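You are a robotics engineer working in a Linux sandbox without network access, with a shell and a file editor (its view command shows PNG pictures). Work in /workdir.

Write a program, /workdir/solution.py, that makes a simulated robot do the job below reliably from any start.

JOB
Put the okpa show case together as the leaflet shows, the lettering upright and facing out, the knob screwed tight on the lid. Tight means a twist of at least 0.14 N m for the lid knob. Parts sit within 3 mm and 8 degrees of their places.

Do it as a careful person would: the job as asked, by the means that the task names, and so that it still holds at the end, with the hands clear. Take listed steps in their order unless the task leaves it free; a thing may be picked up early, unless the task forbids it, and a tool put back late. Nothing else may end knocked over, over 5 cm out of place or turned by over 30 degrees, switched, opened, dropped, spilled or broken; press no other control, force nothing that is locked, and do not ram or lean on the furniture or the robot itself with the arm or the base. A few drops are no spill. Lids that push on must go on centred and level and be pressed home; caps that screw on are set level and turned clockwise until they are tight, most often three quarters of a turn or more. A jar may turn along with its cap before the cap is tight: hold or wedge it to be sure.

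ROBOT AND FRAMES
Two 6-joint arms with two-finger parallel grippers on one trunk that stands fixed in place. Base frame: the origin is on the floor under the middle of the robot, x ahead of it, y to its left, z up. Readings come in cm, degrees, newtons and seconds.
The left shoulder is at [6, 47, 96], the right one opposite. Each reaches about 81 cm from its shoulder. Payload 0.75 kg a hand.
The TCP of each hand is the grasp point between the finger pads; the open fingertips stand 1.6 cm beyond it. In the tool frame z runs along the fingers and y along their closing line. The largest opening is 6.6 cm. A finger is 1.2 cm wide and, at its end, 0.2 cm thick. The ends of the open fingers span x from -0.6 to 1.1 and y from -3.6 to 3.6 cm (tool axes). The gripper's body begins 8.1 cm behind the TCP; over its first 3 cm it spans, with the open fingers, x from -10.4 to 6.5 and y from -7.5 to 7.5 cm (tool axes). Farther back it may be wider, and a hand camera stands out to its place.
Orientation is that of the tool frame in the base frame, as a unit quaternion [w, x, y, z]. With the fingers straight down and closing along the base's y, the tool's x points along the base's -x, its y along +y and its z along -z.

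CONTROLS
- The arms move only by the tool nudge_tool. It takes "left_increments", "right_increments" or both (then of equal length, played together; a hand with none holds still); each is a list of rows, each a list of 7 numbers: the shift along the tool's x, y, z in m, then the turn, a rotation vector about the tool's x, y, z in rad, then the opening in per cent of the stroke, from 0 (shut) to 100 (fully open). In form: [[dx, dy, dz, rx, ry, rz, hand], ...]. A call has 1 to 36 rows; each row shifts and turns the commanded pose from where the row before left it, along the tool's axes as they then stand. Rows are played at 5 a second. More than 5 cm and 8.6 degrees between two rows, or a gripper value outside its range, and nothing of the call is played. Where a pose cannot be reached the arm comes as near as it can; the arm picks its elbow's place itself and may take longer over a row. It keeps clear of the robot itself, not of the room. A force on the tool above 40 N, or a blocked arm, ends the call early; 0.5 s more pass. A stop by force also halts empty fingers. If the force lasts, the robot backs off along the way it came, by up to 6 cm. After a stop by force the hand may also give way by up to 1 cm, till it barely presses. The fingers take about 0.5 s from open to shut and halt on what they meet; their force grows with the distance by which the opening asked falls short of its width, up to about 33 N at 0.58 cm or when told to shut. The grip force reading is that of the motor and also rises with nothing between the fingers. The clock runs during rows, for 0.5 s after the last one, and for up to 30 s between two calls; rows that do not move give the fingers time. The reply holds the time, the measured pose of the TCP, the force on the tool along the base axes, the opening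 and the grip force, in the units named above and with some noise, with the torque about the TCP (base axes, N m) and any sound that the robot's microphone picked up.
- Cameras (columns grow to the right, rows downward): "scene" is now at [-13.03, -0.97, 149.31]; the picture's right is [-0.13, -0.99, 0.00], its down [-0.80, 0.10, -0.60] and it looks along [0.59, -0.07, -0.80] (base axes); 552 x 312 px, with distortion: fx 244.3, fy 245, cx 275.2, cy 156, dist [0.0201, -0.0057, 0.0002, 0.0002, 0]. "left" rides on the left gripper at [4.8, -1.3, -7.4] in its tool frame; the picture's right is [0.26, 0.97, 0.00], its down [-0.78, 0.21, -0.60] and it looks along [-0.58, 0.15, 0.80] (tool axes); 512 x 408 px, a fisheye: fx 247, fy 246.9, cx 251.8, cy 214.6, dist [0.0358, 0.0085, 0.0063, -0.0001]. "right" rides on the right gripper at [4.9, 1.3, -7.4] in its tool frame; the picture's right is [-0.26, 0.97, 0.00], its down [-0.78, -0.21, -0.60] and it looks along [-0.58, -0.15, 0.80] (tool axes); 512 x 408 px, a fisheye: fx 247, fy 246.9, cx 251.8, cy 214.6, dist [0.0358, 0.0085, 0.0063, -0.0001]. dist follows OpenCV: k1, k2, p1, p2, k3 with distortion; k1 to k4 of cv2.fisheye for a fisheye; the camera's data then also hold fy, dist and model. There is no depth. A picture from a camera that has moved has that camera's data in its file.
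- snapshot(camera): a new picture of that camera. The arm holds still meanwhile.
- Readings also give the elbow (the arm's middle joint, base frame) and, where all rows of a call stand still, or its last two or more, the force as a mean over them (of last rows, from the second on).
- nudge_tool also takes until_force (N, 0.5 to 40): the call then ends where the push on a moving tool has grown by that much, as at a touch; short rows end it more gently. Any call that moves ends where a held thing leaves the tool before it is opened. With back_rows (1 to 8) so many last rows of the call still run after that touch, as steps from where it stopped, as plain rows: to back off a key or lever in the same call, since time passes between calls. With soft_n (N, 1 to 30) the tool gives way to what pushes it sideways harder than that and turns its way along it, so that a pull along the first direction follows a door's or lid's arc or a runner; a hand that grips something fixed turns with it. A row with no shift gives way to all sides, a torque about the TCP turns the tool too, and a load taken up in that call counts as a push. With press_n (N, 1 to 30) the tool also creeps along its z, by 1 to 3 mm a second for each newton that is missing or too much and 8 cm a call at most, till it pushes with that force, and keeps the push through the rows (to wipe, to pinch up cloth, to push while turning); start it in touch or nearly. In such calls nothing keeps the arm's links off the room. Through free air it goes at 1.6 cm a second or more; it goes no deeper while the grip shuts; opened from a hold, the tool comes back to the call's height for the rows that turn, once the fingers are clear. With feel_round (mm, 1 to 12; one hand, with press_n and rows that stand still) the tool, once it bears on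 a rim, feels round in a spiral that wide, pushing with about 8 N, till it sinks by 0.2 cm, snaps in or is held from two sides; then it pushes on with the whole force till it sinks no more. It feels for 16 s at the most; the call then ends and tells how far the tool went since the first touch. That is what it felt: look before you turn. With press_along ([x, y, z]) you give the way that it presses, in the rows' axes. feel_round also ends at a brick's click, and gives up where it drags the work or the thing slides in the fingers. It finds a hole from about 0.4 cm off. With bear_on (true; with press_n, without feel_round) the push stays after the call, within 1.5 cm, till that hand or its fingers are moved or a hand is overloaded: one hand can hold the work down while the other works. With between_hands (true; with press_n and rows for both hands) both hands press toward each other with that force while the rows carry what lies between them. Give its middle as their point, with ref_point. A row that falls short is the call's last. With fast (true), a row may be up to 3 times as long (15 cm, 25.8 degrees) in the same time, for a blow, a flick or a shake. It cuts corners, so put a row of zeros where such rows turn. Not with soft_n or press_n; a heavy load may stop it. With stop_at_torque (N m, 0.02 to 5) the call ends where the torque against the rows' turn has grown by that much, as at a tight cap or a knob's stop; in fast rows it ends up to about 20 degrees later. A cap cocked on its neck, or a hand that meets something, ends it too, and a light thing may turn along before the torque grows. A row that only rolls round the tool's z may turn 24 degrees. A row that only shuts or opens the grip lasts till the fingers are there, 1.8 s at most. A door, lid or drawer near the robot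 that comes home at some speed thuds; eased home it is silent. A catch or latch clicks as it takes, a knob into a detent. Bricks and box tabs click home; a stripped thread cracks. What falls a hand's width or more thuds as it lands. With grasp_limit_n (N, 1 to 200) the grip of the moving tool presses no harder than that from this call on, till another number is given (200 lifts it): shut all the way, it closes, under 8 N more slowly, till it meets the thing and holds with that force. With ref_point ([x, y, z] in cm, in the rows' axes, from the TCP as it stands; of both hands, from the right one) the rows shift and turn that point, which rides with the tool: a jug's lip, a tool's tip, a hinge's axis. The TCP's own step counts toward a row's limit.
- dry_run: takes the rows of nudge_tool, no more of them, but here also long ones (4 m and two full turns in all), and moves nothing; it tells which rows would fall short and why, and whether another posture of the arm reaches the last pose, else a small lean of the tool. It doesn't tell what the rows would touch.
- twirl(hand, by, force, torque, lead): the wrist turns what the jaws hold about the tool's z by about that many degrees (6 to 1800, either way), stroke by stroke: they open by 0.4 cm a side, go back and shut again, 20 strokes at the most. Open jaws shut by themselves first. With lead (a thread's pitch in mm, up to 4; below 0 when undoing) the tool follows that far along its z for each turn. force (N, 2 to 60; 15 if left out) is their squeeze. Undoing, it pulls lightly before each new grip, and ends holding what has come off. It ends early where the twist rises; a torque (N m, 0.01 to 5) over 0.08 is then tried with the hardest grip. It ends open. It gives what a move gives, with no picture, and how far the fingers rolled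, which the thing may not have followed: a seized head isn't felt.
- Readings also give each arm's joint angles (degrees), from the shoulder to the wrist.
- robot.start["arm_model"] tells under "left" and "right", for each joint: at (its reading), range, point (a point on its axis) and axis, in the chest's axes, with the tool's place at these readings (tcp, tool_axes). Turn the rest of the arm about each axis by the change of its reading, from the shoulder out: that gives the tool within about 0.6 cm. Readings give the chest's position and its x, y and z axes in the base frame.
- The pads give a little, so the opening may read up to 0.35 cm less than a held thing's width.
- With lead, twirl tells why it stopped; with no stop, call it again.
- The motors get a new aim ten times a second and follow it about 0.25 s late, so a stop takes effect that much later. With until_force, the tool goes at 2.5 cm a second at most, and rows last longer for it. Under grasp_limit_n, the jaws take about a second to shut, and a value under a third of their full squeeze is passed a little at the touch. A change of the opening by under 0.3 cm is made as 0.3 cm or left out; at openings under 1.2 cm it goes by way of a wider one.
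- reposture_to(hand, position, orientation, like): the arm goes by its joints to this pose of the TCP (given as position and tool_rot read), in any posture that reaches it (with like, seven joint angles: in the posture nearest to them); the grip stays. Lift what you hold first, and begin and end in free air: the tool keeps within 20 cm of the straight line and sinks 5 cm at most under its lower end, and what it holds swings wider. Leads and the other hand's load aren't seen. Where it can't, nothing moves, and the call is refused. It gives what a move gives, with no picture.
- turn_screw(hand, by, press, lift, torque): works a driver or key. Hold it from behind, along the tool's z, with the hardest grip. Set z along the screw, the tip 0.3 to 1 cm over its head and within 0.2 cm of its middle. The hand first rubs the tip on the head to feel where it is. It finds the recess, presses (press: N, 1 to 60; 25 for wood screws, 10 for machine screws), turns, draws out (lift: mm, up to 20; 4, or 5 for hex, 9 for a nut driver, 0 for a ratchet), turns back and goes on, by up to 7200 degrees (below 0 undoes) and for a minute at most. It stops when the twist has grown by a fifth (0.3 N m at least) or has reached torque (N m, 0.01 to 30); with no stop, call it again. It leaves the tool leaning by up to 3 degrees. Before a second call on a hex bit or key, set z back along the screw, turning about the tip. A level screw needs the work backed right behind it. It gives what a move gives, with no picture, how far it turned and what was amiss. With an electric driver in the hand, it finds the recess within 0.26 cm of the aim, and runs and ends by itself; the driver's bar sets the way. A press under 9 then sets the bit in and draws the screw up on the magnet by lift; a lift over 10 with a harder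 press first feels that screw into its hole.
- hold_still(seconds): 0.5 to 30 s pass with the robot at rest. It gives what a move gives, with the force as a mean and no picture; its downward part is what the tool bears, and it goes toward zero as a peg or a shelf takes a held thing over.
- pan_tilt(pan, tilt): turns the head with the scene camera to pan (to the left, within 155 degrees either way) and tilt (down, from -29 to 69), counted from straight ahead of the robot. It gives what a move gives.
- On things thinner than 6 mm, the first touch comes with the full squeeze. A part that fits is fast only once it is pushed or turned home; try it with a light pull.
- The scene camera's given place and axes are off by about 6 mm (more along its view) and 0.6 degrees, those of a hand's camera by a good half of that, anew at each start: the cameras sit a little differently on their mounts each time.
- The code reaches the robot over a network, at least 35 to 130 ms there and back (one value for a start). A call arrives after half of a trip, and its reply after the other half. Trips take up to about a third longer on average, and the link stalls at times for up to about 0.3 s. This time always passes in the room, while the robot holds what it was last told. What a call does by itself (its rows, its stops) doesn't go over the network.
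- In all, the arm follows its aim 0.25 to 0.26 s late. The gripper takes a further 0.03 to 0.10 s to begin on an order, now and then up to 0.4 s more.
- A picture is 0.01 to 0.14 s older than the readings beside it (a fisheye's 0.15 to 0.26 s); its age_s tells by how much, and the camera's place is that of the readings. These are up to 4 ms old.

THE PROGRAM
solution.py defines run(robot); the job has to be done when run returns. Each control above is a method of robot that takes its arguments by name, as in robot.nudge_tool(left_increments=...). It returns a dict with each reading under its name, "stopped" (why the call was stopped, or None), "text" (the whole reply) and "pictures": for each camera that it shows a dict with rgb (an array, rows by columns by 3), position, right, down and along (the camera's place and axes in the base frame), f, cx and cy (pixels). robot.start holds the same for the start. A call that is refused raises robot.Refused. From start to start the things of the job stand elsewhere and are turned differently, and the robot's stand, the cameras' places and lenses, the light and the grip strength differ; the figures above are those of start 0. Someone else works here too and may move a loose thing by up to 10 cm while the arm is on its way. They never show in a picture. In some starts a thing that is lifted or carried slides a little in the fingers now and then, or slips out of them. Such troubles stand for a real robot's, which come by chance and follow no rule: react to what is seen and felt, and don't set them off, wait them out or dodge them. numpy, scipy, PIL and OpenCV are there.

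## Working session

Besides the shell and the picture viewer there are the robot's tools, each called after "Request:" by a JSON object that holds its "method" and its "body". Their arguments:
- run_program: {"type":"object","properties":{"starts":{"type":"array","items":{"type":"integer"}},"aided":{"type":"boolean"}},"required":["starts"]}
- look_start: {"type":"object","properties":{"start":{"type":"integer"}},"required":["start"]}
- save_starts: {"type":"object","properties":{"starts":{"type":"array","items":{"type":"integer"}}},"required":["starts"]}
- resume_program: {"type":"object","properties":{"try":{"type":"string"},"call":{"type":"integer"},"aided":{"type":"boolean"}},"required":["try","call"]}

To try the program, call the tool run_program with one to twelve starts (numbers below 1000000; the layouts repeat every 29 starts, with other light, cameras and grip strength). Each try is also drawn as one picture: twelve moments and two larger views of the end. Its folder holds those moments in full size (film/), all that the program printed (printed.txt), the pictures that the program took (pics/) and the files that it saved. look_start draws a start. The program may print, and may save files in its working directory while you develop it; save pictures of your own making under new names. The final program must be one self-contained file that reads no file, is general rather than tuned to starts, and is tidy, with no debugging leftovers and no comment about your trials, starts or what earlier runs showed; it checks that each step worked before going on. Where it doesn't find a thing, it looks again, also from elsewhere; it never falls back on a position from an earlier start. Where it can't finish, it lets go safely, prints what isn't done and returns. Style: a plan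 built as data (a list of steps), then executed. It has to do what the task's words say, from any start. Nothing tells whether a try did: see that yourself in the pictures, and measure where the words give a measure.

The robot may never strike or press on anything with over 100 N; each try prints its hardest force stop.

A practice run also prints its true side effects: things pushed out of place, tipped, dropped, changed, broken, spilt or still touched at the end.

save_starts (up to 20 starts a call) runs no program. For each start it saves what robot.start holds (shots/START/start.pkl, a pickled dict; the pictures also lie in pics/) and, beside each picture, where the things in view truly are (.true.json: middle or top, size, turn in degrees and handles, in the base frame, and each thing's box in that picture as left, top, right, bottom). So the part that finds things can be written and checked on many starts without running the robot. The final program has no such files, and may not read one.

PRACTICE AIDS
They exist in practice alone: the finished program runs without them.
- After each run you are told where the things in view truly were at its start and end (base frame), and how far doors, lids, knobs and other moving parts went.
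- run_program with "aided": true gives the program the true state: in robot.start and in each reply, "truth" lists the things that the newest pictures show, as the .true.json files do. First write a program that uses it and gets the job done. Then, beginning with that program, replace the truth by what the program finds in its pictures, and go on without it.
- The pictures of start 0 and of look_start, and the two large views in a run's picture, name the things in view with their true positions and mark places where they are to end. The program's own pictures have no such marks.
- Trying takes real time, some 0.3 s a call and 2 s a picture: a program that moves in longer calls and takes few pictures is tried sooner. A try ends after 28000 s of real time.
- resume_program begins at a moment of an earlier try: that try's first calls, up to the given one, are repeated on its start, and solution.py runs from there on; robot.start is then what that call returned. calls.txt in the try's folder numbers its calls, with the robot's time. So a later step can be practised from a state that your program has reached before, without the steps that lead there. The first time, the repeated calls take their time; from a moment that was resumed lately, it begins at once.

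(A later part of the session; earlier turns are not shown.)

```bash
cd /workdir; cat src/c5_arm.py src/c6_planning.py
```

```text
# ------------------------------------------------------------------------------------------ motion

STROKE = 6.61


class Arm(Hand):
    """Commands one arm.  The rows are relative, so the arm keeps its own account of the commanded pose."""
    FRICTION = np.array([0.27, 0.55, 0.35, 0.14, 0.15, 0.3])

    def __init__(self, world, name, start):
        super().__init__(world, name, start)
        self.mounting = inv(self.read) @ Picture(start['pictures'][name]).given
        self.camera = Thing(world, name + ' camera', self, self.mounting, spread(0.25, 0.25, 0.35, 0.25, 0.25, 0.25))
        self.sag, self.drag = np.array([0, -1.2, -0.2, 0, 0, 0.0]), np.zeros(6)
        self.grip, self.held = 100.0, None
        self.anchor()

    def anchor(self):
        self.aim = self.command(self.joints + self.sag)

    def command(self, joints):
        return forward(joints, self.side)

    def rows(self, aims):
        out = []
        for aim in aims:
            change, self.aim = log(inv(self.aim) @ aim), aim
            out.append([*map(float, change[:3] / 100), *map(float, change[3:]), float(self.grip)])
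        return out

    def aims(self, postures):
        """Commanded poses that make up for sag and friction along these postures."""
        out, last = [], inverse(self.read, self.side)
        for posture in postures:
            self.drag = np.clip(self.drag + 4 * (posture - last), -self.FRICTION, self.FRICTION)
            out.append(self.command(posture + self.sag + self.drag))
            last = posture
        return out

    def learn_sag(self):
        lag = wrap(inverse(self.aim, self.side) - inverse(self.read, self.side))
        self.sag = lag - self.drag

    def line(self, goal, step=1.0, angle=3.0):
        """Postures on the straight way to a true tool pose."""
        return [self.posture(tool) for tool in between(self.pose, goal, step, angle)]


class Robot:
    """The two arms and three cameras, and the world as they know it."""

    def __init__(self, link):
        self.link, self.world = link, World()
        self.arms = [Arm(self.world, name, link.start) for name in ('left', 'right')]
        self.left, self.right = self.arms
        self.scene_camera = Thing(self.world, 'scene camera', None, Picture(link.start['pictures']['scene']).given,
                                  spread(0.5, 0.5, 0.8, 0.5, 0.5, 0.5))

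    def take(self, reply):
        for arm in self.arms:
            arm.take(reply)
        return reply

    def play(self, aims, rest=1, **options):
        """Plays commanded poses, given by arm; returns why the motion ended early, if it did."""
        count = max(map(len, aims.values())) + rest
        aims = {arm: list(poses) + [poses[-1]] * (count - len(poses)) for arm, poses in aims.items()}
        for first in range(0, count, 36):
            rows = {arm.name + '_increments': arm.rows(poses[first:first + 36]) for arm, poses in aims.items()}
            reply = self.take(self.link.nudge_tool(**rows, **options))
            reason = reply['stopped'] or ('out of reach' if 'out of reach' in reply['text'] else None)
            if reason:
                for arm in aims:
                    arm.anchor()
                return reason
        return None

    def follow(self, paths, **options):
        """Moves arms through free air along postures."""
        reason = self.play({arm: arm.aims(postures) for arm, postures in paths.items()}, **options)
        if reason:
            raise Trouble(f'the arm stopped on its way: {reason}')
        for arm in paths:
            arm.learn_sag()

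    def glide(self, arm, goal, step=1.0):
        self.follow({arm: arm.line(goal, step, 3 * step)})

    def set_grip(self, arm, width, **options):
        arm.grip = float(np.clip(100 * width / STROKE, 0, 100))
        self.play({arm: [arm.aim]}, **options)

    def snapshot(self, arm=None):
        """A new picture of an arm's camera, or of the scene camera, and that camera."""
        name = 'scene' if arm is None else arm.name
        return Picture(self.link.snapshot(camera=name)['pictures'][name]), self.scene_camera if arm is None else arm.camera

    def look(self, arm, things):
        """Refines the estimate with one picture; returns the things that were seen where expected."""
        picture, camera = self.snapshot(arm)
        return [thing for thing in things if self.world.observe(picture, camera, thing)]


def paced(waypoints, side, step=3.5, angle=7.0):
    """Postures along straight joint moves, one a row, with a gentle start and end."""
    fine = np.vstack([np.linspace(a, b, 60) for a, b in zip(waypoints, waypoints[1:])])
    tools = forward(fine, side)
    moves = np.linalg.norm(np.diff(tools[:, :3, 3], axis=0), axis=1)
    turns = np.degrees((Rotation.from_matrix(tools[:-1, :3, :3]).inv() * Rotation.from_matrix(tools[1:, :3, :3])).magnitude())
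    time = np.r_[0, np.cumsum(np.max([moves / step, turns / angle, np.abs(np.diff(fine, axis=0)).max(1) / 9], 0) + 1e-9)]
    count = int(time[-1]) + 3
    speed = np.minimum(1, np.minimum(np.arange(1, count + 1), np.arange(count, 0, -1)) / 3)
    return [np.array([np.interp(t, time, joint) for joint in fine.T]) for t in np.cumsum(speed) / speed.sum() * time[-1]]


# ---------------------------------------------------------------------------------------- planning

PLATFORM = block(25, 70, 0, 84, x=-5.5)
TABLE = block(60, 150, -5, 0, x=75)
UPPER_ARM_BOX, FOREARM_BOX = block(5.5, 4.5, -12, 33, x=2.5), block(18, 3.5, -3.5, 3.5, x=15)
BODY_POINTS = np.vstack([box_points(*box, 2.6) for box in GRIPPER_BOXES])
FOREARM_POINTS = np.linspace((0, 0, 0), (FOREARM, 0, 0), 8)


def hand_points(opening):
    """Points on the gripper, in the tool frame, and the room that each of them needs."""
    sections = np.array([finger_corners(opening, side) for side in (1, -1)]).reshape(2, 3, 4, 3)
    rings = np.concatenate([np.linspace(sections[:, 0], sections[:, 1], 7), sections[None, :, 2]])
    fingers = np.concatenate([rings, (rings[:, :, :2] + rings[:, :, 2:]) / 2], 2).reshape(-1, 3)
    return np.vstack([fingers, BODY_POINTS]), np.r_[np.interp(fingers[:, 2], (-4.5, 1.5), (0.5, 0.1)), np.full(len(BODY_POINTS), 0.9)]


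def gripper_boxes(tool, opening):
    return [(tool, box) for box in GRIPPER_BOXES + [block(2.7, opening / 2 + 3, -8.1, -3), block(1.5, opening / 2 + 1.5, -3, 1.6)]]


def arm_boxes(arm, joints=None):
    frames = links((arm.joints if joints is None else joints) + arm.offsets, arm.side)
    return [(frames[1], UPPER_ARM_BOX), (frames[2], FOREARM_BOX)] + gripper_boxes(frames[-1], arm.opening)


def boxes_of(thing, at=None):
    return [(thing.pose if at is None else at, box) for box in thing.shape.boxes]


class Space:
    """Boxes, each with its pose, to keep clear of."""

    def __init__(self, boxes):
        self.boxes = [(inv(at @ shift(*(low + high) / 2)), (high - low) / 2) for at, (low, high) in boxes]

    def distance(self, points, limit=8.0):
        """For each row of points, the distance of each point from the nearest box."""
        out = np.full(points.shape[:-1], limit)
        middle = points.mean(1)
        radius = np.linalg.norm(points - middle[:, None], axis=2).max(1)
        for back, half in self.boxes:
            rows = np.linalg.norm(np.maximum(np.abs(apply(back, middle)) - half, 0), axis=1) < radius + limit
            if rows.any():
                excess = np.abs(apply(back, points[rows])) - half
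                out[rows] = np.minimum(out[rows], np.linalg.norm(np.maximum(excess, 0), axis=2) + np.minimum(excess.max(2), 0))
        return out

    def hand_room(self, tools, opening):
        points, need = hand_points(opening)
        return (self.distance(apply(np.array(tools), points)) - need).min(1)

    def room(self, arm, postures, opening, load=None):
        """Spare room round the arm, and round the points of its load, in each posture."""
        frames = links(np.array(postures) + arm.offsets, arm.side)
        room = np.minimum(self.hand_room(frames[-1], opening), self.distance(apply(frames[2], FOREARM_POINTS), 14.0).min(1) - 5.5)
        return room if load is None else np.minimum(room, self.distance(apply(frames[-1], load)).min(1))


def strain(arm, postures):
    """A cost for each posture that is zero in comfort and infinite out of range."""
    q = np.atleast_2d(postures)
    elbow = np.minimum(q[:, 2], q[:, 2] + arm.offsets[2])
    margin = np.min([(elbow - 35) / 16, (150 - q[:, 2]) / 15, (q[:, 1] + 80) / 15, (66 - q[:, 1]) / 10, (q[:, 4] - 12) / 15,
                     (120 - q[:, 4]) / 15, (120 - np.abs(q[:, 3])) / 30, (168 - np.abs(q[:, 5])) / 15, (100 - np.abs(q[:, 0])) / 15], 0)
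    return np.where(margin > 0, 1.5 * (1 - np.minimum(margin, 1)) ** 2, np.inf)


def route(arm, goal, space, opening, load=None):
    """Waypoints (postures) from where the arm is to a true tool pose, clear of everything."""
    ends = [inverse(arm.read, arm.side), arm.posture(goal)]
    end_places = forward(np.array(ends), arm.side)[:, :3, 3]
    end_rooms = space.room(arm, ends, opening, load)

    def clear(a, b):
        postures = np.linspace(a, b, int(np.abs(b - a).max() / 2.0) + 3)
        away = np.linalg.norm(forward(postures, arm.side)[:, None, :3, 3] - end_places, axis=2)
        need = np.minimum(2.5, (np.minimum(0.8 * end_rooms, end_rooms - 0.15) + 0.15 * away).min(1))
        return (space.room(arm, postures, opening, load) >= need).all()

    def near(tool):
        inward = unit((shoulder(arm.side) - tool[:3, 3]) * [1, 1, 0])
        moves = [up * Z + back * way for up in (0, 5, 10, 17) for back in (0, 6, 13) for way in (inward, -X) if back or way is inward]
        vias = [arm.posture(shift(*move) @ tool) for move in moves[1:] if stretch(shift(*move) @ tool, arm.side) < REACH]
        return [via for via in vias if np.isfinite(strain(arm, via)[0])]

    if clear(*ends):
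        return ends
    random = np.random.default_rng(1)
    loose = [ends[0] + (ends[1] - ends[0]) * random.uniform(0, 1, 6) + random.normal([0, -12, 5, 0, 0, 0], [14, 14, 16, 15, 18, 15])
             for _ in range(60)]
    nodes = np.array(ends + near(arm.pose) + near(goal) + [q for q in loose if np.isfinite(strain(arm, q)[0])])
    length = np.linalg.norm((nodes[:, None] - nodes) * [1, 1, 0.7, 0.3, 0.4, 0.2], axis=2) + 6
    blocked = np.r_[False, False, space.room(arm, nodes[2:], opening, load) < np.minimum(1.5, end_rooms.min())]
    length[blocked], length[:, blocked], length[0, 1], checked = np.inf, np.inf, np.inf, set()
    for _ in range(400):
        previous = dijkstra(length, indices=0, return_predecessors=True)[1]
        if previous[1] < 0:
            break
        path = [1]
        while path[0] != 0:
            path.insert(0, previous[path[0]])
        for leg in zip(path, path[1:]):
            if leg not in checked and not clear(*nodes[list(leg)]):
                length[leg] = np.inf
                break
            checked.add(leg)
        else:
            return list(nodes[path])
    raise Trouble(f'no clear way for the {arm.name} arm')


@dataclass
class Kind:
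    """How parts of one kind are held: grasps (tool pose in the part's frame, cost), and sizes."""
    shape: Shape
    grasps: list
    width: float
    opening: float
    stand_depth: float
    seat_depth: float
    give: float
    drops: tuple = (0.0,)


def make_kind(shape, grasps, width, opening, *more):
    space = Space([(np.eye(4), box) for box in shape.boxes])
    rooms = space.hand_room([grasp for grasp, _ in grasps], width + 1.3)
    return Kind(shape, [grasp for grasp, room in zip(grasps, rooms) if room > 0], width, opening, *more)


def slants(azimuths, tilts):
    """Tool orientations and their costs; the camera sees the work best from the low side."""
    return [(pointing(azimuth, tilt, roll), (tilt / 40) ** 2 + 0.3 * bool(roll))
            for azimuth in azimuths for tilt in tilts for roll in (0, 180) if tilt or not roll]


def post_kind():
    grasps = [(shift(z=height) @ slant, cost + extra) for height, extra in ((13.5, 0.1), (11.0, 0), (8.0, 0.2))
              for slant, cost in slants((0, 90, 180, 270), range(0, 71, 10))]
    return make_kind(post_shape(), grasps, 2 * POST_HALF, 3.8, RACK_TOP - BOARD_TOP, SOCKET_DEPTH, 0.5)


def pane_kind(half_length):
    grasps = [(shift(x, 0, PANE_HEIGHT - 1.3) @ slant, cost + (x / 5) ** 2) for x in (0, 1.5, -1.5, 3, -3, 4.5, -4.5)
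              for slant, cost in slants((0, 180), range(0, 61, 10))]
    return make_kind(pane_shape(half_length), grasps, 2 * PANE_HALF, 2.2, 2.1, POST_LENGTH - SOCKET_DEPTH, 0.5, (0.0, 1.0, 2.0, 3.0))


def down_to(height, slant, aside=0.0):
    """A grasp on an upright axis with the fingertips just across it and their lowest point at this height."""
    sine = np.linalg.norm(slant[:2, 2])
    tool = slant @ shift(-max(aside, 0.6 * sine), 0, sine - 1.56)
    return shift(z=height - apply(tool, finger_corners(0, 1)[:4])[:, 2].min()) @ tool


def frame_kind():
    bars = [(shift(x, side * SOCKET_AT[1]), (0, 180), (x / 6) ** 2) for side in (1, -1) for x in (0, 3, -3, 6, -6)]
    bars += [(shift(side * SOCKET_AT[0], y), (90, 270), 0.8 + (y / 5) ** 2) for side in (1, -1) for y in (0, 3, -3)]
    grasps = [(at @ down_to(0.3, slant, 0.3), 2 * cost + extra) for at, azimuths, extra in bars
              for slant, cost in slants(azimuths, range(0, 41, 10))]
    return make_kind(frame_shape(), grasps, CASE_HALF[0] - FRAME_INNER[0], 5.2, 0.5, FRAME_SOCKET, 2.0)


def lid_kind():
    grasps = [(down_to(LID_PLATE[1] + 0.25, slant, 0.25), cost) for slant, cost in slants(range(0, 360, 15), range(0, 51, 10))]
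    return make_kind(lid_shape(), grasps, 2 * BOSS_RADIUS, 4.8, 0.5, LID_PLATE[0], 3.0)


def knob_kind():
    grasps = [(down_to(0.45, slant), cost) for slant, cost in slants(range(0, 360, 18), range(0, 51, 10))]
    return make_kind(knob_shape(), grasps, 2 * KNOB_RADIUS - 0.1, 5.4, 0.5, STUD_TOP - BOSS_TOP, 10.0)


@dataclass
class Hold:
    """A way for one arm to have a part in hand where it rests: let go this far above, and leave by this move."""
    arm: Arm
    grasp: np.ndarray
    cost: float
    exit: np.ndarray
    drop: float = 0.0


EXITS = [shift(z=-7), shift(3.5, 0, -4), shift(-3.5, 0, -4), shift(z=-4.5), shift(4, 0, -1), shift(-4, 0, -1)]


def hold(arm, kind, grasp, rest, rise, space, drops=(0.0,)):
    """The hold with this grasp on a part that rests at this pose and has to rise so far, or None."""
    raised = shift(z=rise) @ rest @ grasp
    if stretch(raised, arm.side) > REACH + 0.5:
        return None
    itself = Space([(rest, box) for box in kind.shape.boxes])
    for drop in drops:
        tool = shift(z=drop) @ rest @ grasp
        postures = [arm.posture(shift(z=height) @ rest @ grasp) for height in np.linspace(drop, rise, 4)]
        cost = strain(arm, postures).max()
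        if not np.isfinite(cost) or np.ptp(postures, axis=0).max() > 60:
            return None
        room = space.room(arm, postures, kind.opening).min()
        for way in EXITS if room > 0 else ():
            out = [arm.posture(tool @ way), arm.posture(between(tool, tool @ way, 2.5)[0])]
            if (np.isfinite(strain(arm, out)).all() and np.abs(out[0] - postures[0]).max() < 45
                    and space.room(arm, out, kind.opening).min() > 0 and itself.hand_room([tool @ way], kind.width)[0] > 1.2):
                return Hold(arm, grasp, cost + 0.35 * drop + 0.6 * max(0.0, 1 - room), way, drop)
    return None


def meeting(kind, giver, taker, space):
    """A pose in the air at which one arm can hand a part to the other, and the taker's way in, or None."""
    if Space(gripper_boxes(giver.grasp, kind.width + 2)).hand_room([taker.grasp, taker.grasp @ EXITS[0]], kind.width + 2).min() < 0.8:
        return None
    options = []
    for x, y, yaw in itertools.product((30, 37, 44), (-9, 0, 9), range(0, 360, 20)):
        at = flat(x, y, 93.5, yaw)
        if max(stretch(at @ h.grasp, h.arm.side) for h in (giver, taker)) < REACH - 1:
            postures = [[h.arm.posture(at @ h.grasp @ way) for way in (np.eye(4), EXITS[0])] for h in (giver, taker)]
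            cost = sum(strain(h.arm, q).max() + abs(q[0][3]) / 200 for h, q in zip((giver, taker), postures))
            if np.isfinite(cost):
                options.append((cost, at, postures))
    for cost, at, (giving, taking) in sorted(options, key=lambda option: option[0])[:5]:
        if min(space.room(giver.arm, giving, kind.opening).min(), space.room(taker.arm, taking, kind.opening).min(),
               Space(arm_boxes(giver.arm, giving[0])[:2]).room(taker.arm, taking, kind.opening).min()) > 2:
            return at
    return None


POST_SEATS = [flat(*SOCKET_AT * corner, PLINTH_TOP - SOCKET_DEPTH, 180 + 90 * i) for i, corner in enumerate(CORNERS)]
SHORT_SEATS = [flat(side * SOCKET_AT[0], 0, PLINTH_TOP, side * 90) for side in (1, -1)]
LONG_SEATS = [flat(0, side * SOCKET_AT[1], PLINTH_TOP, 90 + side * 90) for side in (1, -1)]
FRAME_SEAT = shift(z=PLINTH_TOP - SOCKET_DEPTH + POST_LENGTH - FRAME_SOCKET)
LID_SEAT = shift(z=FRAME_HEIGHT - LID_PLATE[0])
KNOB_SEAT = shift(z=BOSS_TOP)
HALF_TURN, HOVER, RELAY_COST = turn('z', 180), 1.5, 2.5


def upright(grasps):
    return [(grasp, cost) for grasp, cost in grasps if grasp[2, 2] < -0.999]


def reach_cost(side, grasps, places):
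    """For each place (an array of poses) a rough cost of having a part in hand there, from the wrist's reach alone."""
    wrists = apply(places, [grasp[:3, 3] - WRIST_TO_TCP * grasp[:3, 2] for grasp, _ in grasps])
    beyond = np.maximum(np.linalg.norm(wrists - shoulder(side), axis=2) - 55, 0)
    return (np.array([cost for _, cost in grasps]) + (beyond / 3) ** 2 + 4 * np.maximum(beyond - 3.3, 0)).min(1)


def work_place(plinth, boards, jobs):
    """Where on the table the plinth is best reached for all jobs: (grasps, raised seat, the side that fetches, relay cost)."""
    front = min(apply(board.pose, np.c_[oblong(*BOARD_HALF), np.zeros(4)])[:, 0].min() for board in boards) - 1.5
    here = plinth.pose
    places = np.array([flat(x, y, here[2, 3], heading(here) + yaw) for x in front + np.arange(9.5, 22, 1.0)
                       for y in np.arange(-26, 26, 1.0) for yaw in range(-28, 29, 4)])
    corners = apply(places, np.c_[oblong(*CASE_HALF), np.zeros(4)])
    spare = corners[..., 0].min(1) - front
    for board, side in zip(boards, (1, -1)):
        spare = np.minimum(spare, (-side * apply(inv(board.pose), corners)[..., 1]).min(1) - BOARD_HALF[1] - 0.9)
    usable = spare >= min(0, spare.max())
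    places = places[usable]
    cost = 0.01 * np.linalg.norm(places[:, :3, 3] - here[:3, 3], axis=1)
    for grasps, seat, side, relay in jobs:
        cost += np.minimum(reach_cost(side, grasps, places @ seat), reach_cost(-side, grasps, places @ seat) + relay)
    return places[cost.argmin()]
```

```bash
cd /workdir; cat src/c8_job.py src/c9_skills.py; for f in common tail e2 e3 off b8 lv; do echo "#### $f"; cat dev/$f.py; done
```

```text
# ------------------------------------------------------------------------------------------ the job

class Part(Thing):
    def __init__(self, world, name, parent, local, covariance, kind):
        super().__init__(world, name, parent, local, covariance, kind.shape)
        self.kind, self.seat = kind, None


@dataclass
class Transfer:
    """How a part gets to its seat: directly, or by way of a pose at which it changes hands or grasps."""
    part: Part
    seat: np.ndarray
    pick: Hold
    place: Hold
    cost: float
    relay: np.ndarray | None = None


RESTING = spread(0.6, 0.6, 0.02, 0.03, 0.03, 3)


class Workshop(Robot):
    """The robot with what it knows of the table, and its ways of moving about there."""

    def __init__(self, link):
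        super().__init__(link)
        world = self.world
        self.table = Thing(world, 'table', None, shift(z=74), spread(0.001, 0.001, 0.4, 0.05, 0.05, 0.001), Shape([], [TABLE], []))
        self.plinth = Thing(world, 'plinth', self.table, np.eye(4), RESTING, plinth_shape())
        self.leaflet = Thing(world, 'leaflet', self.table, np.eye(4), RESTING, leaflet_shape())
        self.boards = [Thing(world, name, self.table, np.eye(4), RESTING, board_shape(rack))
                       for name, rack in (('post board', POST_RACK), ('pane board', PANE_RACK))]
        post, short, long = post_kind(), pane_kind(SHORT_PANE), pane_kind(LONG_PANE)
        self.posts = [Part(world, 'post', self.boards[0], stand, spread(0.05, 0.05, 0.02, 0.3, 0.3, 1), post) for stand in POST_STANDS]
        self.lettered, *self.short_panes, self.plain = self.panes = [
            Part(world, name, self.boards[1], stand, spread(0.15, 0.05, 0.02, 0.5, 0.05, 0.3), kind) for name, kind, stand
            in zip(('lettered pane', 'short pane', 'short pane', 'plain pane'), (long, short, short, long), PANE_STANDS)]
        self.frame, self.lid, self.knob = [Part(world, name, self.table, np.eye(4), RESTING, kind) for name, kind
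                                           in (('top frame', frame_kind()), ('lid', lid_kind()), ('knob', knob_kind()))]
        self.parts = self.posts + self.panes + [self.frame, self.lid, self.knob]

    def other(self, arm):
        return self.left if arm is self.right else self.right

    def space(self, without=(), arm=None):
        """Everything that stands about, and the given arm with what it holds."""
        things = [self.table, self.plinth, self.leaflet, *self.boards, *self.parts]
        boxes = [box for thing in things if thing not in without and not isinstance(thing.parent, Arm) for box in boxes_of(thing)]
        beside = [(board.pose, block(22, 22, 0, 13, 21, 38.5 * side)) for board, side in zip(self.boards, (1, -1))]
        if arm is not None:
            boxes += arm_boxes(arm) + (boxes_of(arm.held) if arm.held and arm.held not in without else [])
        return Space(boxes + beside + [(np.eye(4), PLATFORM)])

    def home(self, arm):
        return shift(30, 40 * arm.side, 106) @ pointing(-25 * arm.side, 10)

    def travel(self, arm, goal, without=()):
        """Goes to a true tool pose by a clear way; the other arm steps aside if it has to."""
        other, load = self.other(arm), None if arm.held is None else apply(arm.held.local, arm.held.shape.points(2.0))
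        opening = arm.opening if arm.held else max(arm.opening, arm.grip * STROKE / 100)
        if other.held is None and Space(arm_boxes(other)).room(arm, [arm.posture(goal)], opening, load)[0] < 4:
            self.park(other)
        try:
            waypoints = route(arm, goal, self.space(without, other), opening, load)
        except Trouble:
            if other.held or apart(other.pose, self.home(other))[0] < 5:
                raise
            self.park(other)
            waypoints = route(arm, goal, self.space(without, other), opening, load)
        self.follow({arm: [q for leg in zip(waypoints, waypoints[1:]) for q in paced(leg, arm.side, 2.5 if arm.held else 3.5)]})

    def park(self, arm):
        waypoints = route(arm, self.home(arm), self.space(arm=self.other(arm)), arm.opening)
        self.follow({arm: [q for leg in zip(waypoints, waypoints[1:]) for q in paced(leg, arm.side)]})

    def holds(self, part, rest, rise, space, drops=(0.0,), grasps=None):
        """All holds on a part at a resting pose, by arm and grasp."""
        found = {(arm, i): hold(arm, part.kind, grasp, rest, rise, space, drops)
                 for arm in self.arms for i, (grasp, _) in enumerate(part.kind.grasps) if grasps is None or grasps(grasp)}
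        return {key: h for key, h in found.items() if h is not None}

    def transfers(self, part, base, seats):
        """The best way to bring a part to one of its seats, given in the frame of the base."""
        kind, space = part.kind, self.space([part])
        costs = [cost for _, cost in kind.grasps]
        picks = self.holds(part, part.pose, kind.stand_depth + 1, space)
        places = [(seat, key, place) for seat in seats
                  for key, place in self.holds(part, base.pose @ seat, kind.seat_depth + HOVER, space, kind.drops).items()]
        options = [Transfer(part, seat, picks[key], place, costs[key[1]] + picks[key].cost + place.cost)
                   for seat, key, place in places if key in picks]
        best = min(options, key=lambda option: option.cost, default=None)
        relays = [Transfer(part, seat, pick, place, RELAY_COST + 0.6 * costs[i] + pick.cost + costs[key[1]] + place.cost)
                  for (arm, i), pick in picks.items() for seat, key, place in places if arm is not key[0]]
        for option in sorted(relays, key=lambda option: option.cost)[:4000]:
            if best is not None and best.cost < option.cost:
                break
            option.relay = meeting(kind, option.pick, option.place, space)
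            if option.relay is not None:
                return option
        return best

    def goal_for_plinth(self):
        def raised(seat, kind):
            return shift(z=kind.seat_depth + HOVER) @ seat

        lid_seat = FRAME_SEAT @ LID_SEAT
        jobs = [(post.kind.grasps, raised(seat, post.kind), 1, RELAY_COST) for post, seat in zip(self.posts, POST_SEATS)]
        jobs += [(pane.kind.grasps, raised(seat, pane.kind), -1, RELAY_COST)
                 for pane, seat in zip(self.short_panes + [self.plain, self.lettered], SHORT_SEATS + LONG_SEATS)]
        jobs += [(self.frame.kind.grasps, raised(FRAME_SEAT, self.frame.kind), 1, np.inf),
                 ([(grasp, 2 * cost) for grasp, cost in self.lid.kind.grasps], raised(lid_seat, self.lid.kind), -1, np.inf),
                 (upright(self.knob.kind.grasps)[:1], raised(lid_seat @ KNOB_SEAT, self.knob.kind), 1, 0.7)]
        return work_place(self.plinth, self.boards, jobs + 2 * jobs[-1:])


class Assembler(Workshop):
    """The skills: looking, fetching, handing over and setting in."""

    def regard(self, arm, *focus):
        """One picture, matched first to the large things and then to those in focus; returns what was seen."""
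        large = [thing for thing in (self.plinth, self.frame, *self.boards) if not isinstance(thing.parent, Arm)]
        return self.look(arm, large + [thing for thing in focus if thing not in large])

    def watch(self, arm, points, busy):
        """Brings an arm's camera to where it sees these points, clear of the other arm's coming tool poses."""
        worker, points = self.other(arm), np.array(points)
        boxes = [box for tool in busy for box in arm_boxes(worker, worker.posture(tool))]
        spaces, target = (self.space(arm=worker), Space(boxes)), points.mean(0)
        solids = [planes for member in self.world.members if member is not arm for planes in member.solids()]
        fingers = [ConvexHull(finger_corners(STROKE, side)).equations for side in (1, -1)]
        toward = heading(pose(np.c_[target - shoulder(arm.side), Y, Z]))
        options = []
        for tool in [arm.pose] + [shift(*target) @ pointing(toward + swing, tilt) @ shift(2, 0, -distance)
                                  for swing in range(-80, 81, 20) for tilt in (15, 30, 45, 60, 72) for distance in (13, 18, 24, 31)]:
            cost = strain(arm, arm.posture(tool))[0] if stretch(tool, arm.side) < REACH else np.inf
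            if np.isfinite(cost):
                eye, local = (tool @ arm.camera.local)[:3, 3], apply(inv(tool), points)
                ahead = unit(apply(inv(arm.camera.local), local))[:, 2] > np.cos(np.radians(44))
                seen = ahead & ~hidden(points, eye, solids) & ~hidden(local, arm.camera.local[:3, 3], fingers)
                options.append((0.3 * cost + np.linalg.norm(eye - target) / 20 + 3 * (1 - seen.mean()) + 0.15 * bool(options), tool))
        arm.grip = 100.0
        for _, tool in sorted(options, key=lambda option: option[0]):
            if min(space.room(arm, [arm.posture(tool)], STROKE)[0] for space in spaces) > 3:
                if apart(tool, arm.pose)[0] > 0.5 or arm.opening < STROKE - 0.5:
                    self.travel(arm, tool)
                return

    def settle(self, arm, goal, tolerance=0.12):
        for _ in range(3):
            distance, angle = apart(arm.pose, goal)
            if distance < tolerance and angle < 8 * tolerance:
                break
            self.glide(arm, goal, 0.8)

    def grab(self, part, way, helper=None):
        """Goes to a part, looking as it nears, and shuts the fingers on it."""
        arm, kind = way.arm, part.kind
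        arm.grip = 100 * kind.opening / STROKE
        self.travel(arm, part.pose @ way.grasp @ way.exit)
        self.regard(arm, part)
        self.glide(arm, part.pose @ way.grasp @ exp(0.35 * log(way.exit)))
        self.regard(arm, part)
        self.settle(arm, part.pose @ way.grasp, 0.15)
        print('  at grasp', D6(part.pose @ way.grasp, arm.pose), S6(self.world.doubt(arm, part)))  # DEV
        self.set_grip(arm, 0)
        if abs(arm.opening - kind.width + 0.1) > 0.28:
            raise Trouble(f'the fingers shut to {arm.opening:.1f} cm on the {part.name}')
        self.world.attach(part, arm)
        self.world.loosen(part, spread(0.04, 0.3, 0.04, 2, 0.7, 2), inv(part.local))
        self.world.fuse(arm, part, way.grasp, np.diag([0, 0.03 ** -2, 0, 1, 0, 1] * np.r_[1, 1, 1, [np.radians(kind.give) ** -2] * 3]))
        arm.held = part

    def lift(self, arm, height, step=0.5):
        self.glide(arm, shift(z=height) @ arm.pose, step)

    def fetch(self, part, way):
        self.grab(part, way)
        self.lift(way.arm, part.kind.stand_depth + 1)
        self.world.loosen(part, spread(0.03, 0.01, 0.05, part.kind.give, 1, 0.3), inv(part.local))
        self.regard(way.arm, part)
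        print('  in hand', D6(way.grasp, inv(part.local)), S6(self.world.doubt(way.arm, part)), way.arm.opening)  # DEV

    def tool_for(self, part, base, seat, height):
        return shift(z=height) @ base.pose @ seat @ inv(part.local)

    def misfit(self, part, base, seat):
        """Where the part is, counted from its seat: shifts in cm and turns in degrees."""
        change = log(inv(base.pose @ seat) @ part.pose)
        return np.r_[change[:3], np.degrees(change[3:])]

    def press(self, arm, goal, step=0.4, **options):
        return self.play({arm: arm.aims(arm.line(goal, step, 2))}, **options)

    def insert(self, part, base, seat, way, guides, points):
        arm, depth = way.arm, part.kind.seat_depth
        helper = self.other(arm)
        self.travel(arm, self.tool_for(part, base, seat, depth + HOVER))
        self.watch(helper, apply(base.pose @ seat, points), [self.tool_for(part, base, seat, h) @ m for h in (0, depth / 2, depth) for m in (np.eye(4), way.exit)])
        self.world.loosen(part, spread(0.03, 0.01, 0.05, 0.3, 0.7, 0.3), inv(part.local))
        for height in (0.9, 0.4):
            self.regard(helper, *guides, part)
            self.regard(arm, *guides, part)
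            print('  over', self.misfit(part, base, seat), S6(self.world.doubt(part, base)))  # DEV
            self.glide(arm, self.tool_for(part, base, seat, depth + height), 0.4)
        for height in sorted({depth - 0.7, max(depth - 3, way.drop - 0.4), way.drop - 0.4}, reverse=True):
            print('  at', self.misfit(part, base, seat), arm.force)  # DEV
            self.press(arm, self.tool_for(part, base, seat, height), 0.3 if height > depth - 1 else 0.6)
        print('  end', self.misfit(part, base, seat), arm.force)  # DEV

    def let_go(self, part, base, seat, way):
        arm = way.arm
        self.set_grip(arm, part.kind.opening)
        arm.held, part.seat = None, seat
        self.world.put(part, base, seat, spread(0.06, 0.06, 0.15, 0.5, 0.5, 1))
        self.world.loosen(self.plinth, spread(0.15, 0.15, 0, 0, 0, 0.5))
        self.glide(arm, arm.pose @ way.exit)
        self.regard(self.other(arm), part)
        self.regard(arm, part)
        print('  left', self.misfit(part, base, seat), S6(self.world.doubt(part, base)))  # DEV

    def socket_grips(self):
        """For each arm a tool pose, in the plinth's frame, with the shut fingers' tip at the mouth of a socket."""
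        space, options = self.space([self.plinth]), {}
        for arm, corner in itertools.product(self.arms, CORNERS):
            mouth = self.plinth.pose @ shift(*SOCKET_AT * corner, PLINTH_TOP)
            toward = heading(pose(np.c_[mouth[:3, 3] - shoulder(arm.side), Y, Z]))
            for tilt, swing in itertools.product(range(10, 41, 5), (0, -20, 20)):
                tool = shift(*mouth[:3, 3]) @ pointing(toward + swing, tilt) @ shift(-0.35, 0, -1.56)
                postures = [arm.posture(shift(z=height) @ tool) for height in (-1, 5)]
                cost = strain(arm, postures).max() + (tilt / 25) ** 2 + abs(swing) / 100
                if stretch(shift(z=5) @ tool, arm.side) < REACH and space.room(arm, postures, 0).min() > 0:
                    options.setdefault(arm, []).append((cost, corner, tool))
        pairs = sorted(itertools.product(*[options.get(arm, []) for arm in self.arms]), key=lambda pair: pair[0][0] + pair[1][0])
        for (_, corner, left), (_, other, right) in pairs:
            if corner != other and Space(gripper_boxes(left, 0)).hand_room([right], 0)[0] > 3:
                return {self.left: inv(self.plinth.pose) @ left, self.right: inv(self.plinth.pose) @ right}
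        raise Trouble('the plinth is out of reach')

    def draw_plinth(self, goal):
        plinth, grips = self.plinth, self.socket_grips()
        for arm, grip in grips.items():
            arm.grip = 0.0
            self.travel(arm, shift(z=5) @ plinth.pose @ grip)
            for height in (1.5, 0.6):
                self.regard(arm)
                self.glide(arm, shift(z=height) @ plinth.pose @ grip, 0.6)
            self.press(arm, plinth.pose @ grip @ shift(z=1.1))
        tools = {arm: arm.pose for arm in grips}
        tips = {arm: apply(inv(plinth.pose) @ arm.pose, [0.35, 0, 1]) for arm in grips}
        self.play({arm: arm.aims([arm.posture(shift(*apply(at, tips[arm]) - apply(plinth.pose, tips[arm])) @ tools[arm])
                                  for at in between(plinth.pose, goal, 0.8, 2)]) for arm in grips})
        self.world.put(plinth, self.table, inv(self.table.pose) @ goal, RESTING)
        self.follow({arm: arm.line(shift(z=4) @ arm.pose @ shift(z=-2)) for arm in grips})
        for arm in grips:
            self.regard(arm)


#### common
def truths(o):
    out=[]
    for t in o.get('truth') or []:
        if 'size' in t and not any(u['name']==t['name'] and u['centre']==t['centre'] for u in out): out.append(t)
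    return out
def aided_things(r):
    w=r.world;T=truths(r.link.start);table=Thing(w,'table',None,shift(0,0,74),spread(.001,.001,.05,.01,.01,.01))
    out={}
    def add(n,t,sh,yaw=0): out[n]=Thing(w,n,table,flat(*t['centre'][:2],t['foot_top_z'][0]-74,t['yaw']+yaw),spread(.05,.05,.05,.05,.05,.4),sh)
    g=lambda n:[t for t in T if t['name']==n]
    for n,k,sh in(('plinth','show case plinth',plinth_shape()),('frame','top frame',frame_shape()),('lid','show case lid',lid_shape()),('knob','lid knob',knob_shape()),('front','lettered pane',pane_shape(LONG_PANE)),('back','long plain pane',pane_shape(LONG_PANE))):
        if g(k): add(n,g(k)[0],sh)
    for i,t in enumerate(sorted(g('corner post'),key=lambda t:t['centre'][1])): add(f'post{i}',t,post_shape())
    for i,t in enumerate(sorted(g('short pane'),key=lambda t:t['centre'][0])): add(f'short{i}',t,pane_shape(SHORT_PANE))
    out['table']=table
    return out
def jgo(r,arm,*tools):
    for t in tools: assert stretch(t,arm.side)<59.8,(stretch(t,arm.side),P6(t))
    r.follow({arm:paced([inverse(arm.read,arm.side)]+[arm.posture(t) for t in tools],arm.side)})
def at(x,y,z,az=0,tilt=0,roll=0): return shift(x,y,z)@pointing(az,tilt,roll)
def settle(r,arm,goal,n=3,tol=.12):
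    for i in range(n):
        d=D6(goal,arm.pose)
        if np.linalg.norm(d[:3])<tol and np.linalg.norm(d[3:])<.6: break
        r.glide(arm,goal,.7)
    print('  settle',arm.name,i,D6(goal,arm.pose))
def r2(d): d=np.radians(d);return np.array([[np.cos(d),-np.sin(d)],[np.sin(d),np.cos(d)]])
def aided_init(j,T,tight=False):
    g=lambda n:[t for t in T if t['name']==n];w=j.world;cov=spread(.1,.1,.02,.03,.03,.6)
    ps=sorted(g('corner post'),key=lambda t:t['centre'][1]);ya=ps[0]['yaw']
    L=np.mean([p['centre'][:2] for p in ps],0)-r2(ya)@[12.55,1.5];w.put(j.boards[0],j.table,flat(*L,0,ya),cov)
    p=g('lettered pane')[0];yb=p['yaw']+90;R=np.array(p['centre'][:2])-r2(yb)@[3.6,0];w.put(j.boards[1],j.table,flat(*R,0,yb),cov)
    for n,x in(('show case plinth',j.plinth),('top frame',j.frame),('show case lid',j.lid),('lid knob',j.knob)):
        t=g(n)[0];w.put(x,j.table,flat(*t['centre'][:2],t['foot_top_z'][0]-74,t['yaw']),cov)
    w.put(j.leaflet,j.table,flat((L[0]+R[0])/2+21,(L[1]+R[1])/2,0,0)@turn('y',LEAFLET_LEAN),cov)
def describe(t):
    if t is None: return 'NONE'
    def gs(h):
        g=h.grasp;return '%s tilt %.0f%s at %s c%.1f%s'%(h.arm.name[0],np.degrees(np.arccos(-g[2,2].clip(-1,1))),'^' if g[2,0]>.01 else '',np.round(g[:3,3],1),h.cost,' drop %.0f'%h.drop if h.drop else '')
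    return '%-13s cost %.1f seat %s | '%(t.part.name,t.cost,np.round(t.seat[:2,3],1))+gs(t.pick)+(' c%.1f d%.0f'%(t.place.cost,t.place.drop) if t.relay is None else ' => '+gs(t.place)+' via %s'%np.round(P6(t.relay)[[0,1,5]]))
#### tail


# ---- development harness
import pickle, time, os, traceback
np.set_printoptions(precision=2, suppress=True, linewidth=190)
class Logged:
    def __init__(s, r):
        s.r = r; s.start = r.start; s.Refused = r.Refused; s.log = [('start', {}, r.start)]; s.truth = {}; s.note(r.start)
    def note(s, o):
        s.last = o
        for t in o.get('truth') or []: pass
    def __getattr__(s, n):
        def f(**k):
            o = getattr(s.r, n)(**k); s.log.append((n, k, o)); s.note(o)
            odd = [l for l in o['text'].split('\n') if not l.startswith(('t:', 'left_', 'right_', 'chest', 'head')) and 'allow a turn' not in l]
            if odd and n != 'snapshot' and VERBOSE: print('  !!', len(s.log) - 1, n, o['stopped'], odd)
            return o
        return f
VERBOSE = True
SEEN = []
def _seen(self, picture, camera, thing, result, good):
    n = len(LINK.log) - 1
    if result is None:
        SEEN.append((n, camera.name, thing.name, None, None, good)); return
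    SEEN.append((n, camera.name, thing.name, picture.project(apply(inv(result.camera), result.probe.point)), result.found, good))
    if VERBOSE > 1 or not good: print('   see', n, camera.name, thing.name, '%.2f %d' % (result.share, result.count), good)
World.seen = _seen
def P6(m):
    return np.r_[m[:3, 3], Rotation.from_matrix(m[:3, :3]).as_euler('ZYX', degrees=True)[::-1]]
def D6(a, b):
    c = log(inv(a) @ b); return np.r_[c[:3], np.degrees(c[3:])]
def S6(c):
    return np.sqrt(np.diag(c)) * [1, 1, 1, 57.3, 57.3, 57.3]
def run(robot):
    global LINK
    LINK = Logged(robot)
    try: main(LINK)
    except Exception: print(traceback.format_exc())
    finally: pickle.dump(dict(log=LINK.log, seen=SEEN), open('log.pkl', 'wb'))

import sys, io, types
class _U(pickle.Unpickler):
    def find_class(s, m, n): return globals()[n] if m == 'sol' else super().find_class(m, n)
def checkpoint(j):
    mod = sys.modules.setdefault('sol', types.ModuleType('sol'))
    for n, c in list(globals().items()):
        if isinstance(c, type) and c.__module__ in (__name__, 'sol'): c.__module__ = 'sol'; setattr(mod, n, c)
    link, j.link = j.link, None
    n = len(link.log) - 1 + getattr(j, 'base_call', 0)
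    pickle.dump(j, open(f'state{n}.pkl', 'wb')); j.link = link
    print('CHECKPOINT', n)
def restore(link, blob, n):
    import base64, zlib
    j = _U(io.BytesIO(zlib.decompress(base64.b85decode(blob)))).load(); j.link = link; j.base_call = n
    return j
#### e2
def tr(link,name,near=None):
    T=[u for u in truths(link.last) if name in u['name']]
    if near is not None: T=sorted(T,key=lambda u:np.linalg.norm(np.array(u['centre'])-near))[:1]
    return [(u['centre'],u['yaw'],u['tilt'],u['foot_top_z']) for u in T]
def main(link):
    j=Assembler(link);L,R=j.arms;w=j.world
    for a in j.arms: j.follow({a:paced([a.joints,a.posture(at(a.pose[0,3],a.pose[1,3],106)),a.posture(j.home(a))],a.side)})
    o=link.snapshot(camera='scene');aided_init(j,truths(o));j.regard(None)
    for a in j.arms:
        j.regard(a);j.travel(a,at(38,22*a.side,100,-35*a.side,15));j.regard(a)
    # leaflet and gripper pictures
    j.travel(R,at(52,-8,100,10,25));j.regard(R);j.park(R)
    for tl in (at(36,10,98,0,0),at(36,10,98,-90,0),at(36,10,98,90,0)):
        j.travel(L,tl);j.travel(R,at(34,-14,103,85,60));j.regard(L);j.regard(R)
    j.park(R);j.park(L)
    g=j.goal_for_plinth();j.draw_plinth(g);print('plinth',P6(g),P6(j.plinth.pose));checkpoint(j)
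    far=lambda seats,side:sorted(seats,key=lambda s:-np.linalg.norm((g@s)[:3,3]-shoulder(side)))
    for seat in far(POST_SEATS,1):
        t=min([o for o in [j.transfers(p,j.plinth,[seat]) for p in j.posts if p.seat is None] if o],key=lambda o:o.cost);print(describe(t))
        j.fetch(t.part,t.pick)
        j.insert(t.part,j.plinth,seat,t.place,[],[(x,y,z) for x,y in oblong(1.3,1.3) for z in(2,4,10)])
        j.let_go(t.part,j.plinth,seat,t.place);print('  truth',tr(link,'post',t.part.pose[:3,3]),P6(t.part.pose));checkpoint(j)
#### e3
def main(link):
    j=Robot(link);L,R=j.arms
    for a in j.arms: j.follow({a:paced([a.joints,a.posture(at(a.pose[0,3],a.pose[1,3],106)),a.posture(at(45,14*a.side,92,-20*a.side,30))],a.side)})
    q0={a:inverse(a.aim,a.side) for a in j.arms};out=[]
    def go(d,rest=0):
        j.play({a:[forward(q0[a]+d,a.side)] for a in j.arms},rest=rest)
        out.append((d.copy(),[inverse(a.read,a.side)-q0[a] for a in j.arms]))
    for k in range(6): go(np.zeros(6))
    ramp=np.r_[np.arange(1,13),np.arange(11,-13,-1),np.arange(-11,1)]/12
    for ax,amp in((0,1.2),(1,1.8),(2,1.8),(4,1.2)):
        for v in ramp: go(np.eye(6)[ax]*v*amp)
    pickle.dump(out,open('out.pkl','wb'))
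#### off
"""offline helpers: exec the development build and walk a log"""
import glob,pickle,sys,os
os.chdir('/workdir');sys.path.insert(0,'/workdir/dev')
_src=''.join(open(f).read() for f in sorted(glob.glob('src/c*.py'))+['dev/common.py','dev/tail.py'])
open('/tmp/lib.py','w').write(_src);sys.path.insert(0,'/tmp')
import lib
from lib import *
from sheet import sheet
def load(run):
    return pickle.load(open(glob.glob(f'/workdir/runs/{int(run):03d}_*')[0]+'/log.pkl','rb'))['log']
class Fake:
    Refused=Exception
    def __init__(s,start): s.start=start;s.log=[0]
def offline(log):
    lib.LINK=Fake(log[0][2]);lib.VERBOSE=0;World.seen=lambda *a:None
    return Robot(lib.LINK)
def overlay(pic,C,shape,solids=(),scale=2,box=None,col=(0,255,0),img=None,spacing=3):
    if img is None: img=cv2.resize(pic.rgb.astype(np.uint8),None,fx=scale,fy=scale,interpolation=cv2.INTER_CUBIC)
    p=probes(shape,C,pic,solids,spacing)
    if p is not None:
        for u in (pic.project(apply(inv(C),p.point))+.5)*scale-.5: cv2.circle(img,(int(u[0]+.5),int(u[1]+.5)),0 if scale<3 else 1,col,-1)
    return img
def dims(make,d,views,its=8,sd=.15,verbose=True):
    """views: (picture, C, cov, other solids)"""
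    d=np.array(d,float);d0=d.copy()
    for it in range(its):
        H=np.eye(len(d))/sd**2;g=-(d-d0)/sd**2;sh=make(d);st=[];out=[]
        for pic,C,cov,sol in views:
            so=sol+[box_planes(*b) for b in sh.screens]
            m=match(pic,sh,C,cov,so)
            if m is None or m.count<10: out.append(None);continue
            out.append(m);p=m.probe;px,n,offs,G,L=scan(pic,m.camera,p,3);e,q=nearest_edges(offs,G,L)
            t=np.array([np.linalg.norm(x-sh.edges[k].start)/np.linalg.norm(sh.edges[k].end-sh.edges[k].start) for x,k in zip(p.point,p.edge)])
            def pr(s,x):
                P=np.array([s.edges[k].start*(1-u)+s.edges[k].end*u for k,u in zip(p.edge,t)]);return (pic.project(apply(inv(m.camera@exp(x)),P))*n).sum(1)
            b=pr(sh,np.zeros(6));Jd=np.array([pr(make(d+1e-4*v),np.zeros(6))-b for v in np.eye(len(d))]).T/1e-4;Jc=np.array([pr(sh,1e-5*v)-b for v in np.eye(6)]).T/1e-5
            w=np.minimum(1,8/np.bincount(p.edge)[p.edge])*q**2/(1+(e/(1.5 if it<3 else .7))**2)**2/.3**2;pri=np.linalg.inv(cov)
            Hc=Jc.T@(Jc*w[:,None])+pri;Xc=Jc.T@(Jd*w[:,None])
            H+=Jd.T@(Jd*w[:,None])-Xc.T@np.linalg.solve(Hc,Xc);g+=Jd.T@(w*e)-Xc.T@np.linalg.solve(Hc,Jc.T@(w*e)-pri@log(inv(C)@m.camera))
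            st.append((m.share,np.sqrt(np.mean(e[m.found]**2))))
        d=d+np.linalg.solve(H,g)
        if verbose and it in(0,its-2,its-1): print(np.round(d,3).tolist(),np.mean(st,0),len(st))
    print(' sd',np.round(np.sqrt(np.diag(np.linalg.inv(H))),3).tolist());return d,out
#### b8
import sys,time;sys.path.insert(0,'/workdir/dev')
from off import *
from layouts import truth
for i in map(int,sys.argv[1:]):
    t0=time.time();s=pickle.load(open(f'shots/{i}/start.pkl','rb'));offline([(0,0,s)]);j=Workshop(lib.LINK);aided_init(j,truth(i));w=j.world
    g=j.goal_for_plinth();print('==',i,P6(j.plinth.pose)[[0,1,5]],'->',P6(g)[[0,1,5]]);j.plinth.local=inv(j.table.pose)@g
    def do(opts,base):
        t=min([o for o in opts if o],key=lambda o:o.cost,default=None);print('  ',describe(t))
        if t: t.part.parent=base;t.part.local=t.seat;t.part.seat=t.seat
        return t
    far=lambda seats,side:sorted(seats,key=lambda s:-np.linalg.norm((g@s)[:3,3]-shoulder(side)))
    for seat in far(POST_SEATS,1): do([j.transfers(p,j.plinth,[seat]) for p in j.posts if p.seat is None],j.plinth)
    for p,seat in zip(j.short_panes,far(SHORT_SEATS,-1)): do([j.transfers(p,j.plinth,[seat,seat@HALF_TURN])],j.plinth)
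    a=j.transfers(j.lettered,j.plinth,LONG_SEATS);o=[s for s in LONG_SEATS if a is None or s is not a.seat][0]
    do([j.transfers(j.plain,j.plinth,[o,o@HALF_TURN])],j.plinth)
    if a: do([j.transfers(j.lettered,j.plinth,[a.seat])],j.plinth)
    else: print('NONE')
    do([j.transfers(j.frame,j.plinth,[FRAME_SEAT,FRAME_SEAT@HALF_TURN])],j.plinth);j.frame.parent=j.plinth;j.frame.local=FRAME_SEAT
    do([j.transfers(j.lid,j.frame,[LID_SEAT,LID_SEAT@HALF_TURN])],j.frame);j.lid.parent=j.frame;j.lid.local=LID_SEAT
    sp=j.space([j.knob]);up=lambda g:g[2,2]<-.999
    for nm,H in(('screw',j.holds(j.knob,j.lid.pose@KNOB_SEAT,2.6,sp,grasps=up)),('pick up',j.holds(j.knob,j.knob.pose,1.5,sp,grasps=up)),('pick',j.holds(j.knob,j.knob.pose,1.5,sp))):
        print('   knob',nm,{a.name:round(min([h.cost+j.knob.kind.grasps[k[1]][1] for k,h in H.items() if k[0] is a],default=99),1) for a in j.arms},end='')
    print('  t %.0f'%(time.time()-t0))
#### lv
"""lv.py RUN cols scale [-o] call[:x0,y0,x1,y1] ...  (hand pictures turned by 180)"""
import sys,pickle,cv2,numpy as np; sys.path.insert(0,'/workdir/dev')
from sheet import sheet
import glob
run=sys.argv[1]
if not run.startswith('runs'): run=glob.glob(f'/workdir/runs/{int(run):03d}_*')[0]
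D=pickle.load(open(run+'/log.pkl','rb'));log=D['log']
args=sys.argv[4:];ov='-o' in args;args=[a for a in args if a!='-o']
if not args: print([(i,k['camera'][0]) for i,(n,k,o) in enumerate(log) if n=='snapshot']);sys.exit()
ims=[];sc=float(sys.argv[3])
for a in args:
    i,_,box=a.partition(':');i=int(i);n,k,o=log[i];cam=k['camera'];im=o['pictures'][cam]['rgb'].copy();H,W=im.shape[:2]
    if cam!='scene': im=im[::-1,::-1].copy()
    x0,y0,x1,y1=map(int,box.split(',')) if box else (0,0,W,H)
    s=sc if not box else sc*512/(x1-x0)
    im=cv2.resize(im[y0:y1,x0:x1],None,fx=s,fy=s,interpolation=cv2.INTER_CUBIC if s>1 else cv2.INTER_AREA)
    if ov:
        for m,c,t,uv,f,good in D['seen']:
            if m==i and uv is not None:
                if cam!='scene': uv=np.array([W-1,H-1])-uv
                for u,g in zip((uv-[x0,y0]+.5)*s-.5,f): cv2.circle(im,(int(u[0]+.5),int(u[1]+.5)),1,((0,255,0) if good else (255,255,0)) if g else (255,0,0),-1)
    cv2.putText(im,f'{i}{cam[0]}',(3,14),0,.5,(255,255,0));ims.append(im)
sheet(ims,'/workdir/pics/a.png',int(sys.argv[2]),1)
```

```bash
cd /workdir; ls -la --time-style=full-iso runs/010_start1 runs/010_start3; cat runs/010_start1/calls.txt | head -30
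```

```text
runs/010_start1:
total 3472
drwxr-xr-x  4 agent agent    4096 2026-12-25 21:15:25.549683875 +0000 .
drwxr-xr-x 11 agent agent    4096 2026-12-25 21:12:54.813677517 +0000 ..
-rw-r--r--  1 agent agent    4364 1970-01-01 00:00:00.000000000 +0000 calls.txt
drwxr-xr-x  2 agent agent    4096 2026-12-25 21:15:25.529683874 +0000 film
-rw-r--r--  1 agent agent 1186568 1970-01-01 00:00:00.000000000 +0000 film.png
-rw-r--r--  1 agent agent 2222856 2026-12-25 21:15:15.921683469 +0000 log.pkl
-rw-r--r--  1 agent agent   47642 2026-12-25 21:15:15.917683469 +0000 out.pkl
drwxr-xr-x  2 agent agent    4096 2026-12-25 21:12:55.157797039 +0000 pics
-rw-r--r--  1 agent agent       0 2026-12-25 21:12:55.133677531 +0000 printed.txt
-rw-r--r--  1 agent agent   68599 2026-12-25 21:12:54.819023966 +0000 solution.py

runs/010_start3:
total 3448
drwxr-xr-x  4 agent agent    4096 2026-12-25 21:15:34.669684259 +0000 .
drwxr-xr-x 11 agent agent    4096 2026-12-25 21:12:54.813677517 +0000 ..
-rw-r--r--  1 agent agent    4373 1970-01-01 00:00:00.000000000 +0000 calls.txt
drwxr-xr-x  2 agent agent    4096 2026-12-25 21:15:34.649684259 +0000 film
-rw-r--r--  1 agent agent 1161329 1970-01-01 00:00:00.000000000 +0000 film.png
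-rw-r--r--  1 agent agent 2222072 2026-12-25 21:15:24.239482240 +0000 log.pkl
-rw-r--r--  1 agent agent   47642 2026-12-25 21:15:24.238200549 +0000 out.pkl
drwxr-xr-x  2 agent agent    4096 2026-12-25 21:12:54.978477570 +0000 pics
-rw-r--r--  1 agent agent       0 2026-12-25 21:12:54.617556082 +0000 printed.txt
-rw-r--r--  1 agent agent   68599 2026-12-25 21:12:54.016725272 +0000 solution.py
1 3.2 s nudge_tool
2 5.8 s nudge_tool
3 6.5 s nudge_tool
4 7.3 s nudge_tool
5 8.1 s nudge_tool
6 8.8 s nudge_tool
7 9.6 s nudge_tool
8 10.3 s nudge_tool
9 11.1 s nudge_tool
10 11.9 s nudge_tool
11 12.7 s nudge_tool
12 13.4 s nudge_tool
13 14.2 s nudge_tool
14 15.0 s nudge_tool
15 15.7 s nudge_tool
16 16.5 s nudge_tool
17 17.3 s nudge_tool
18 18.1 s nudge_tool
19 19.0 s nudge_tool
20 19.9 s nudge_tool
21 20.7 s nudge_tool
22 21.4 s nudge_tool
23 22.2 s nudge_tool
24 23.0 s nudge_tool
25 23.8 s nudge_tool
26 24.6 s nudge_tool
27 25.4 s nudge_tool
28 26.1 s nudge_tool
29 26.9 s nudge_tool
30 27.7 s nudge_tool
```

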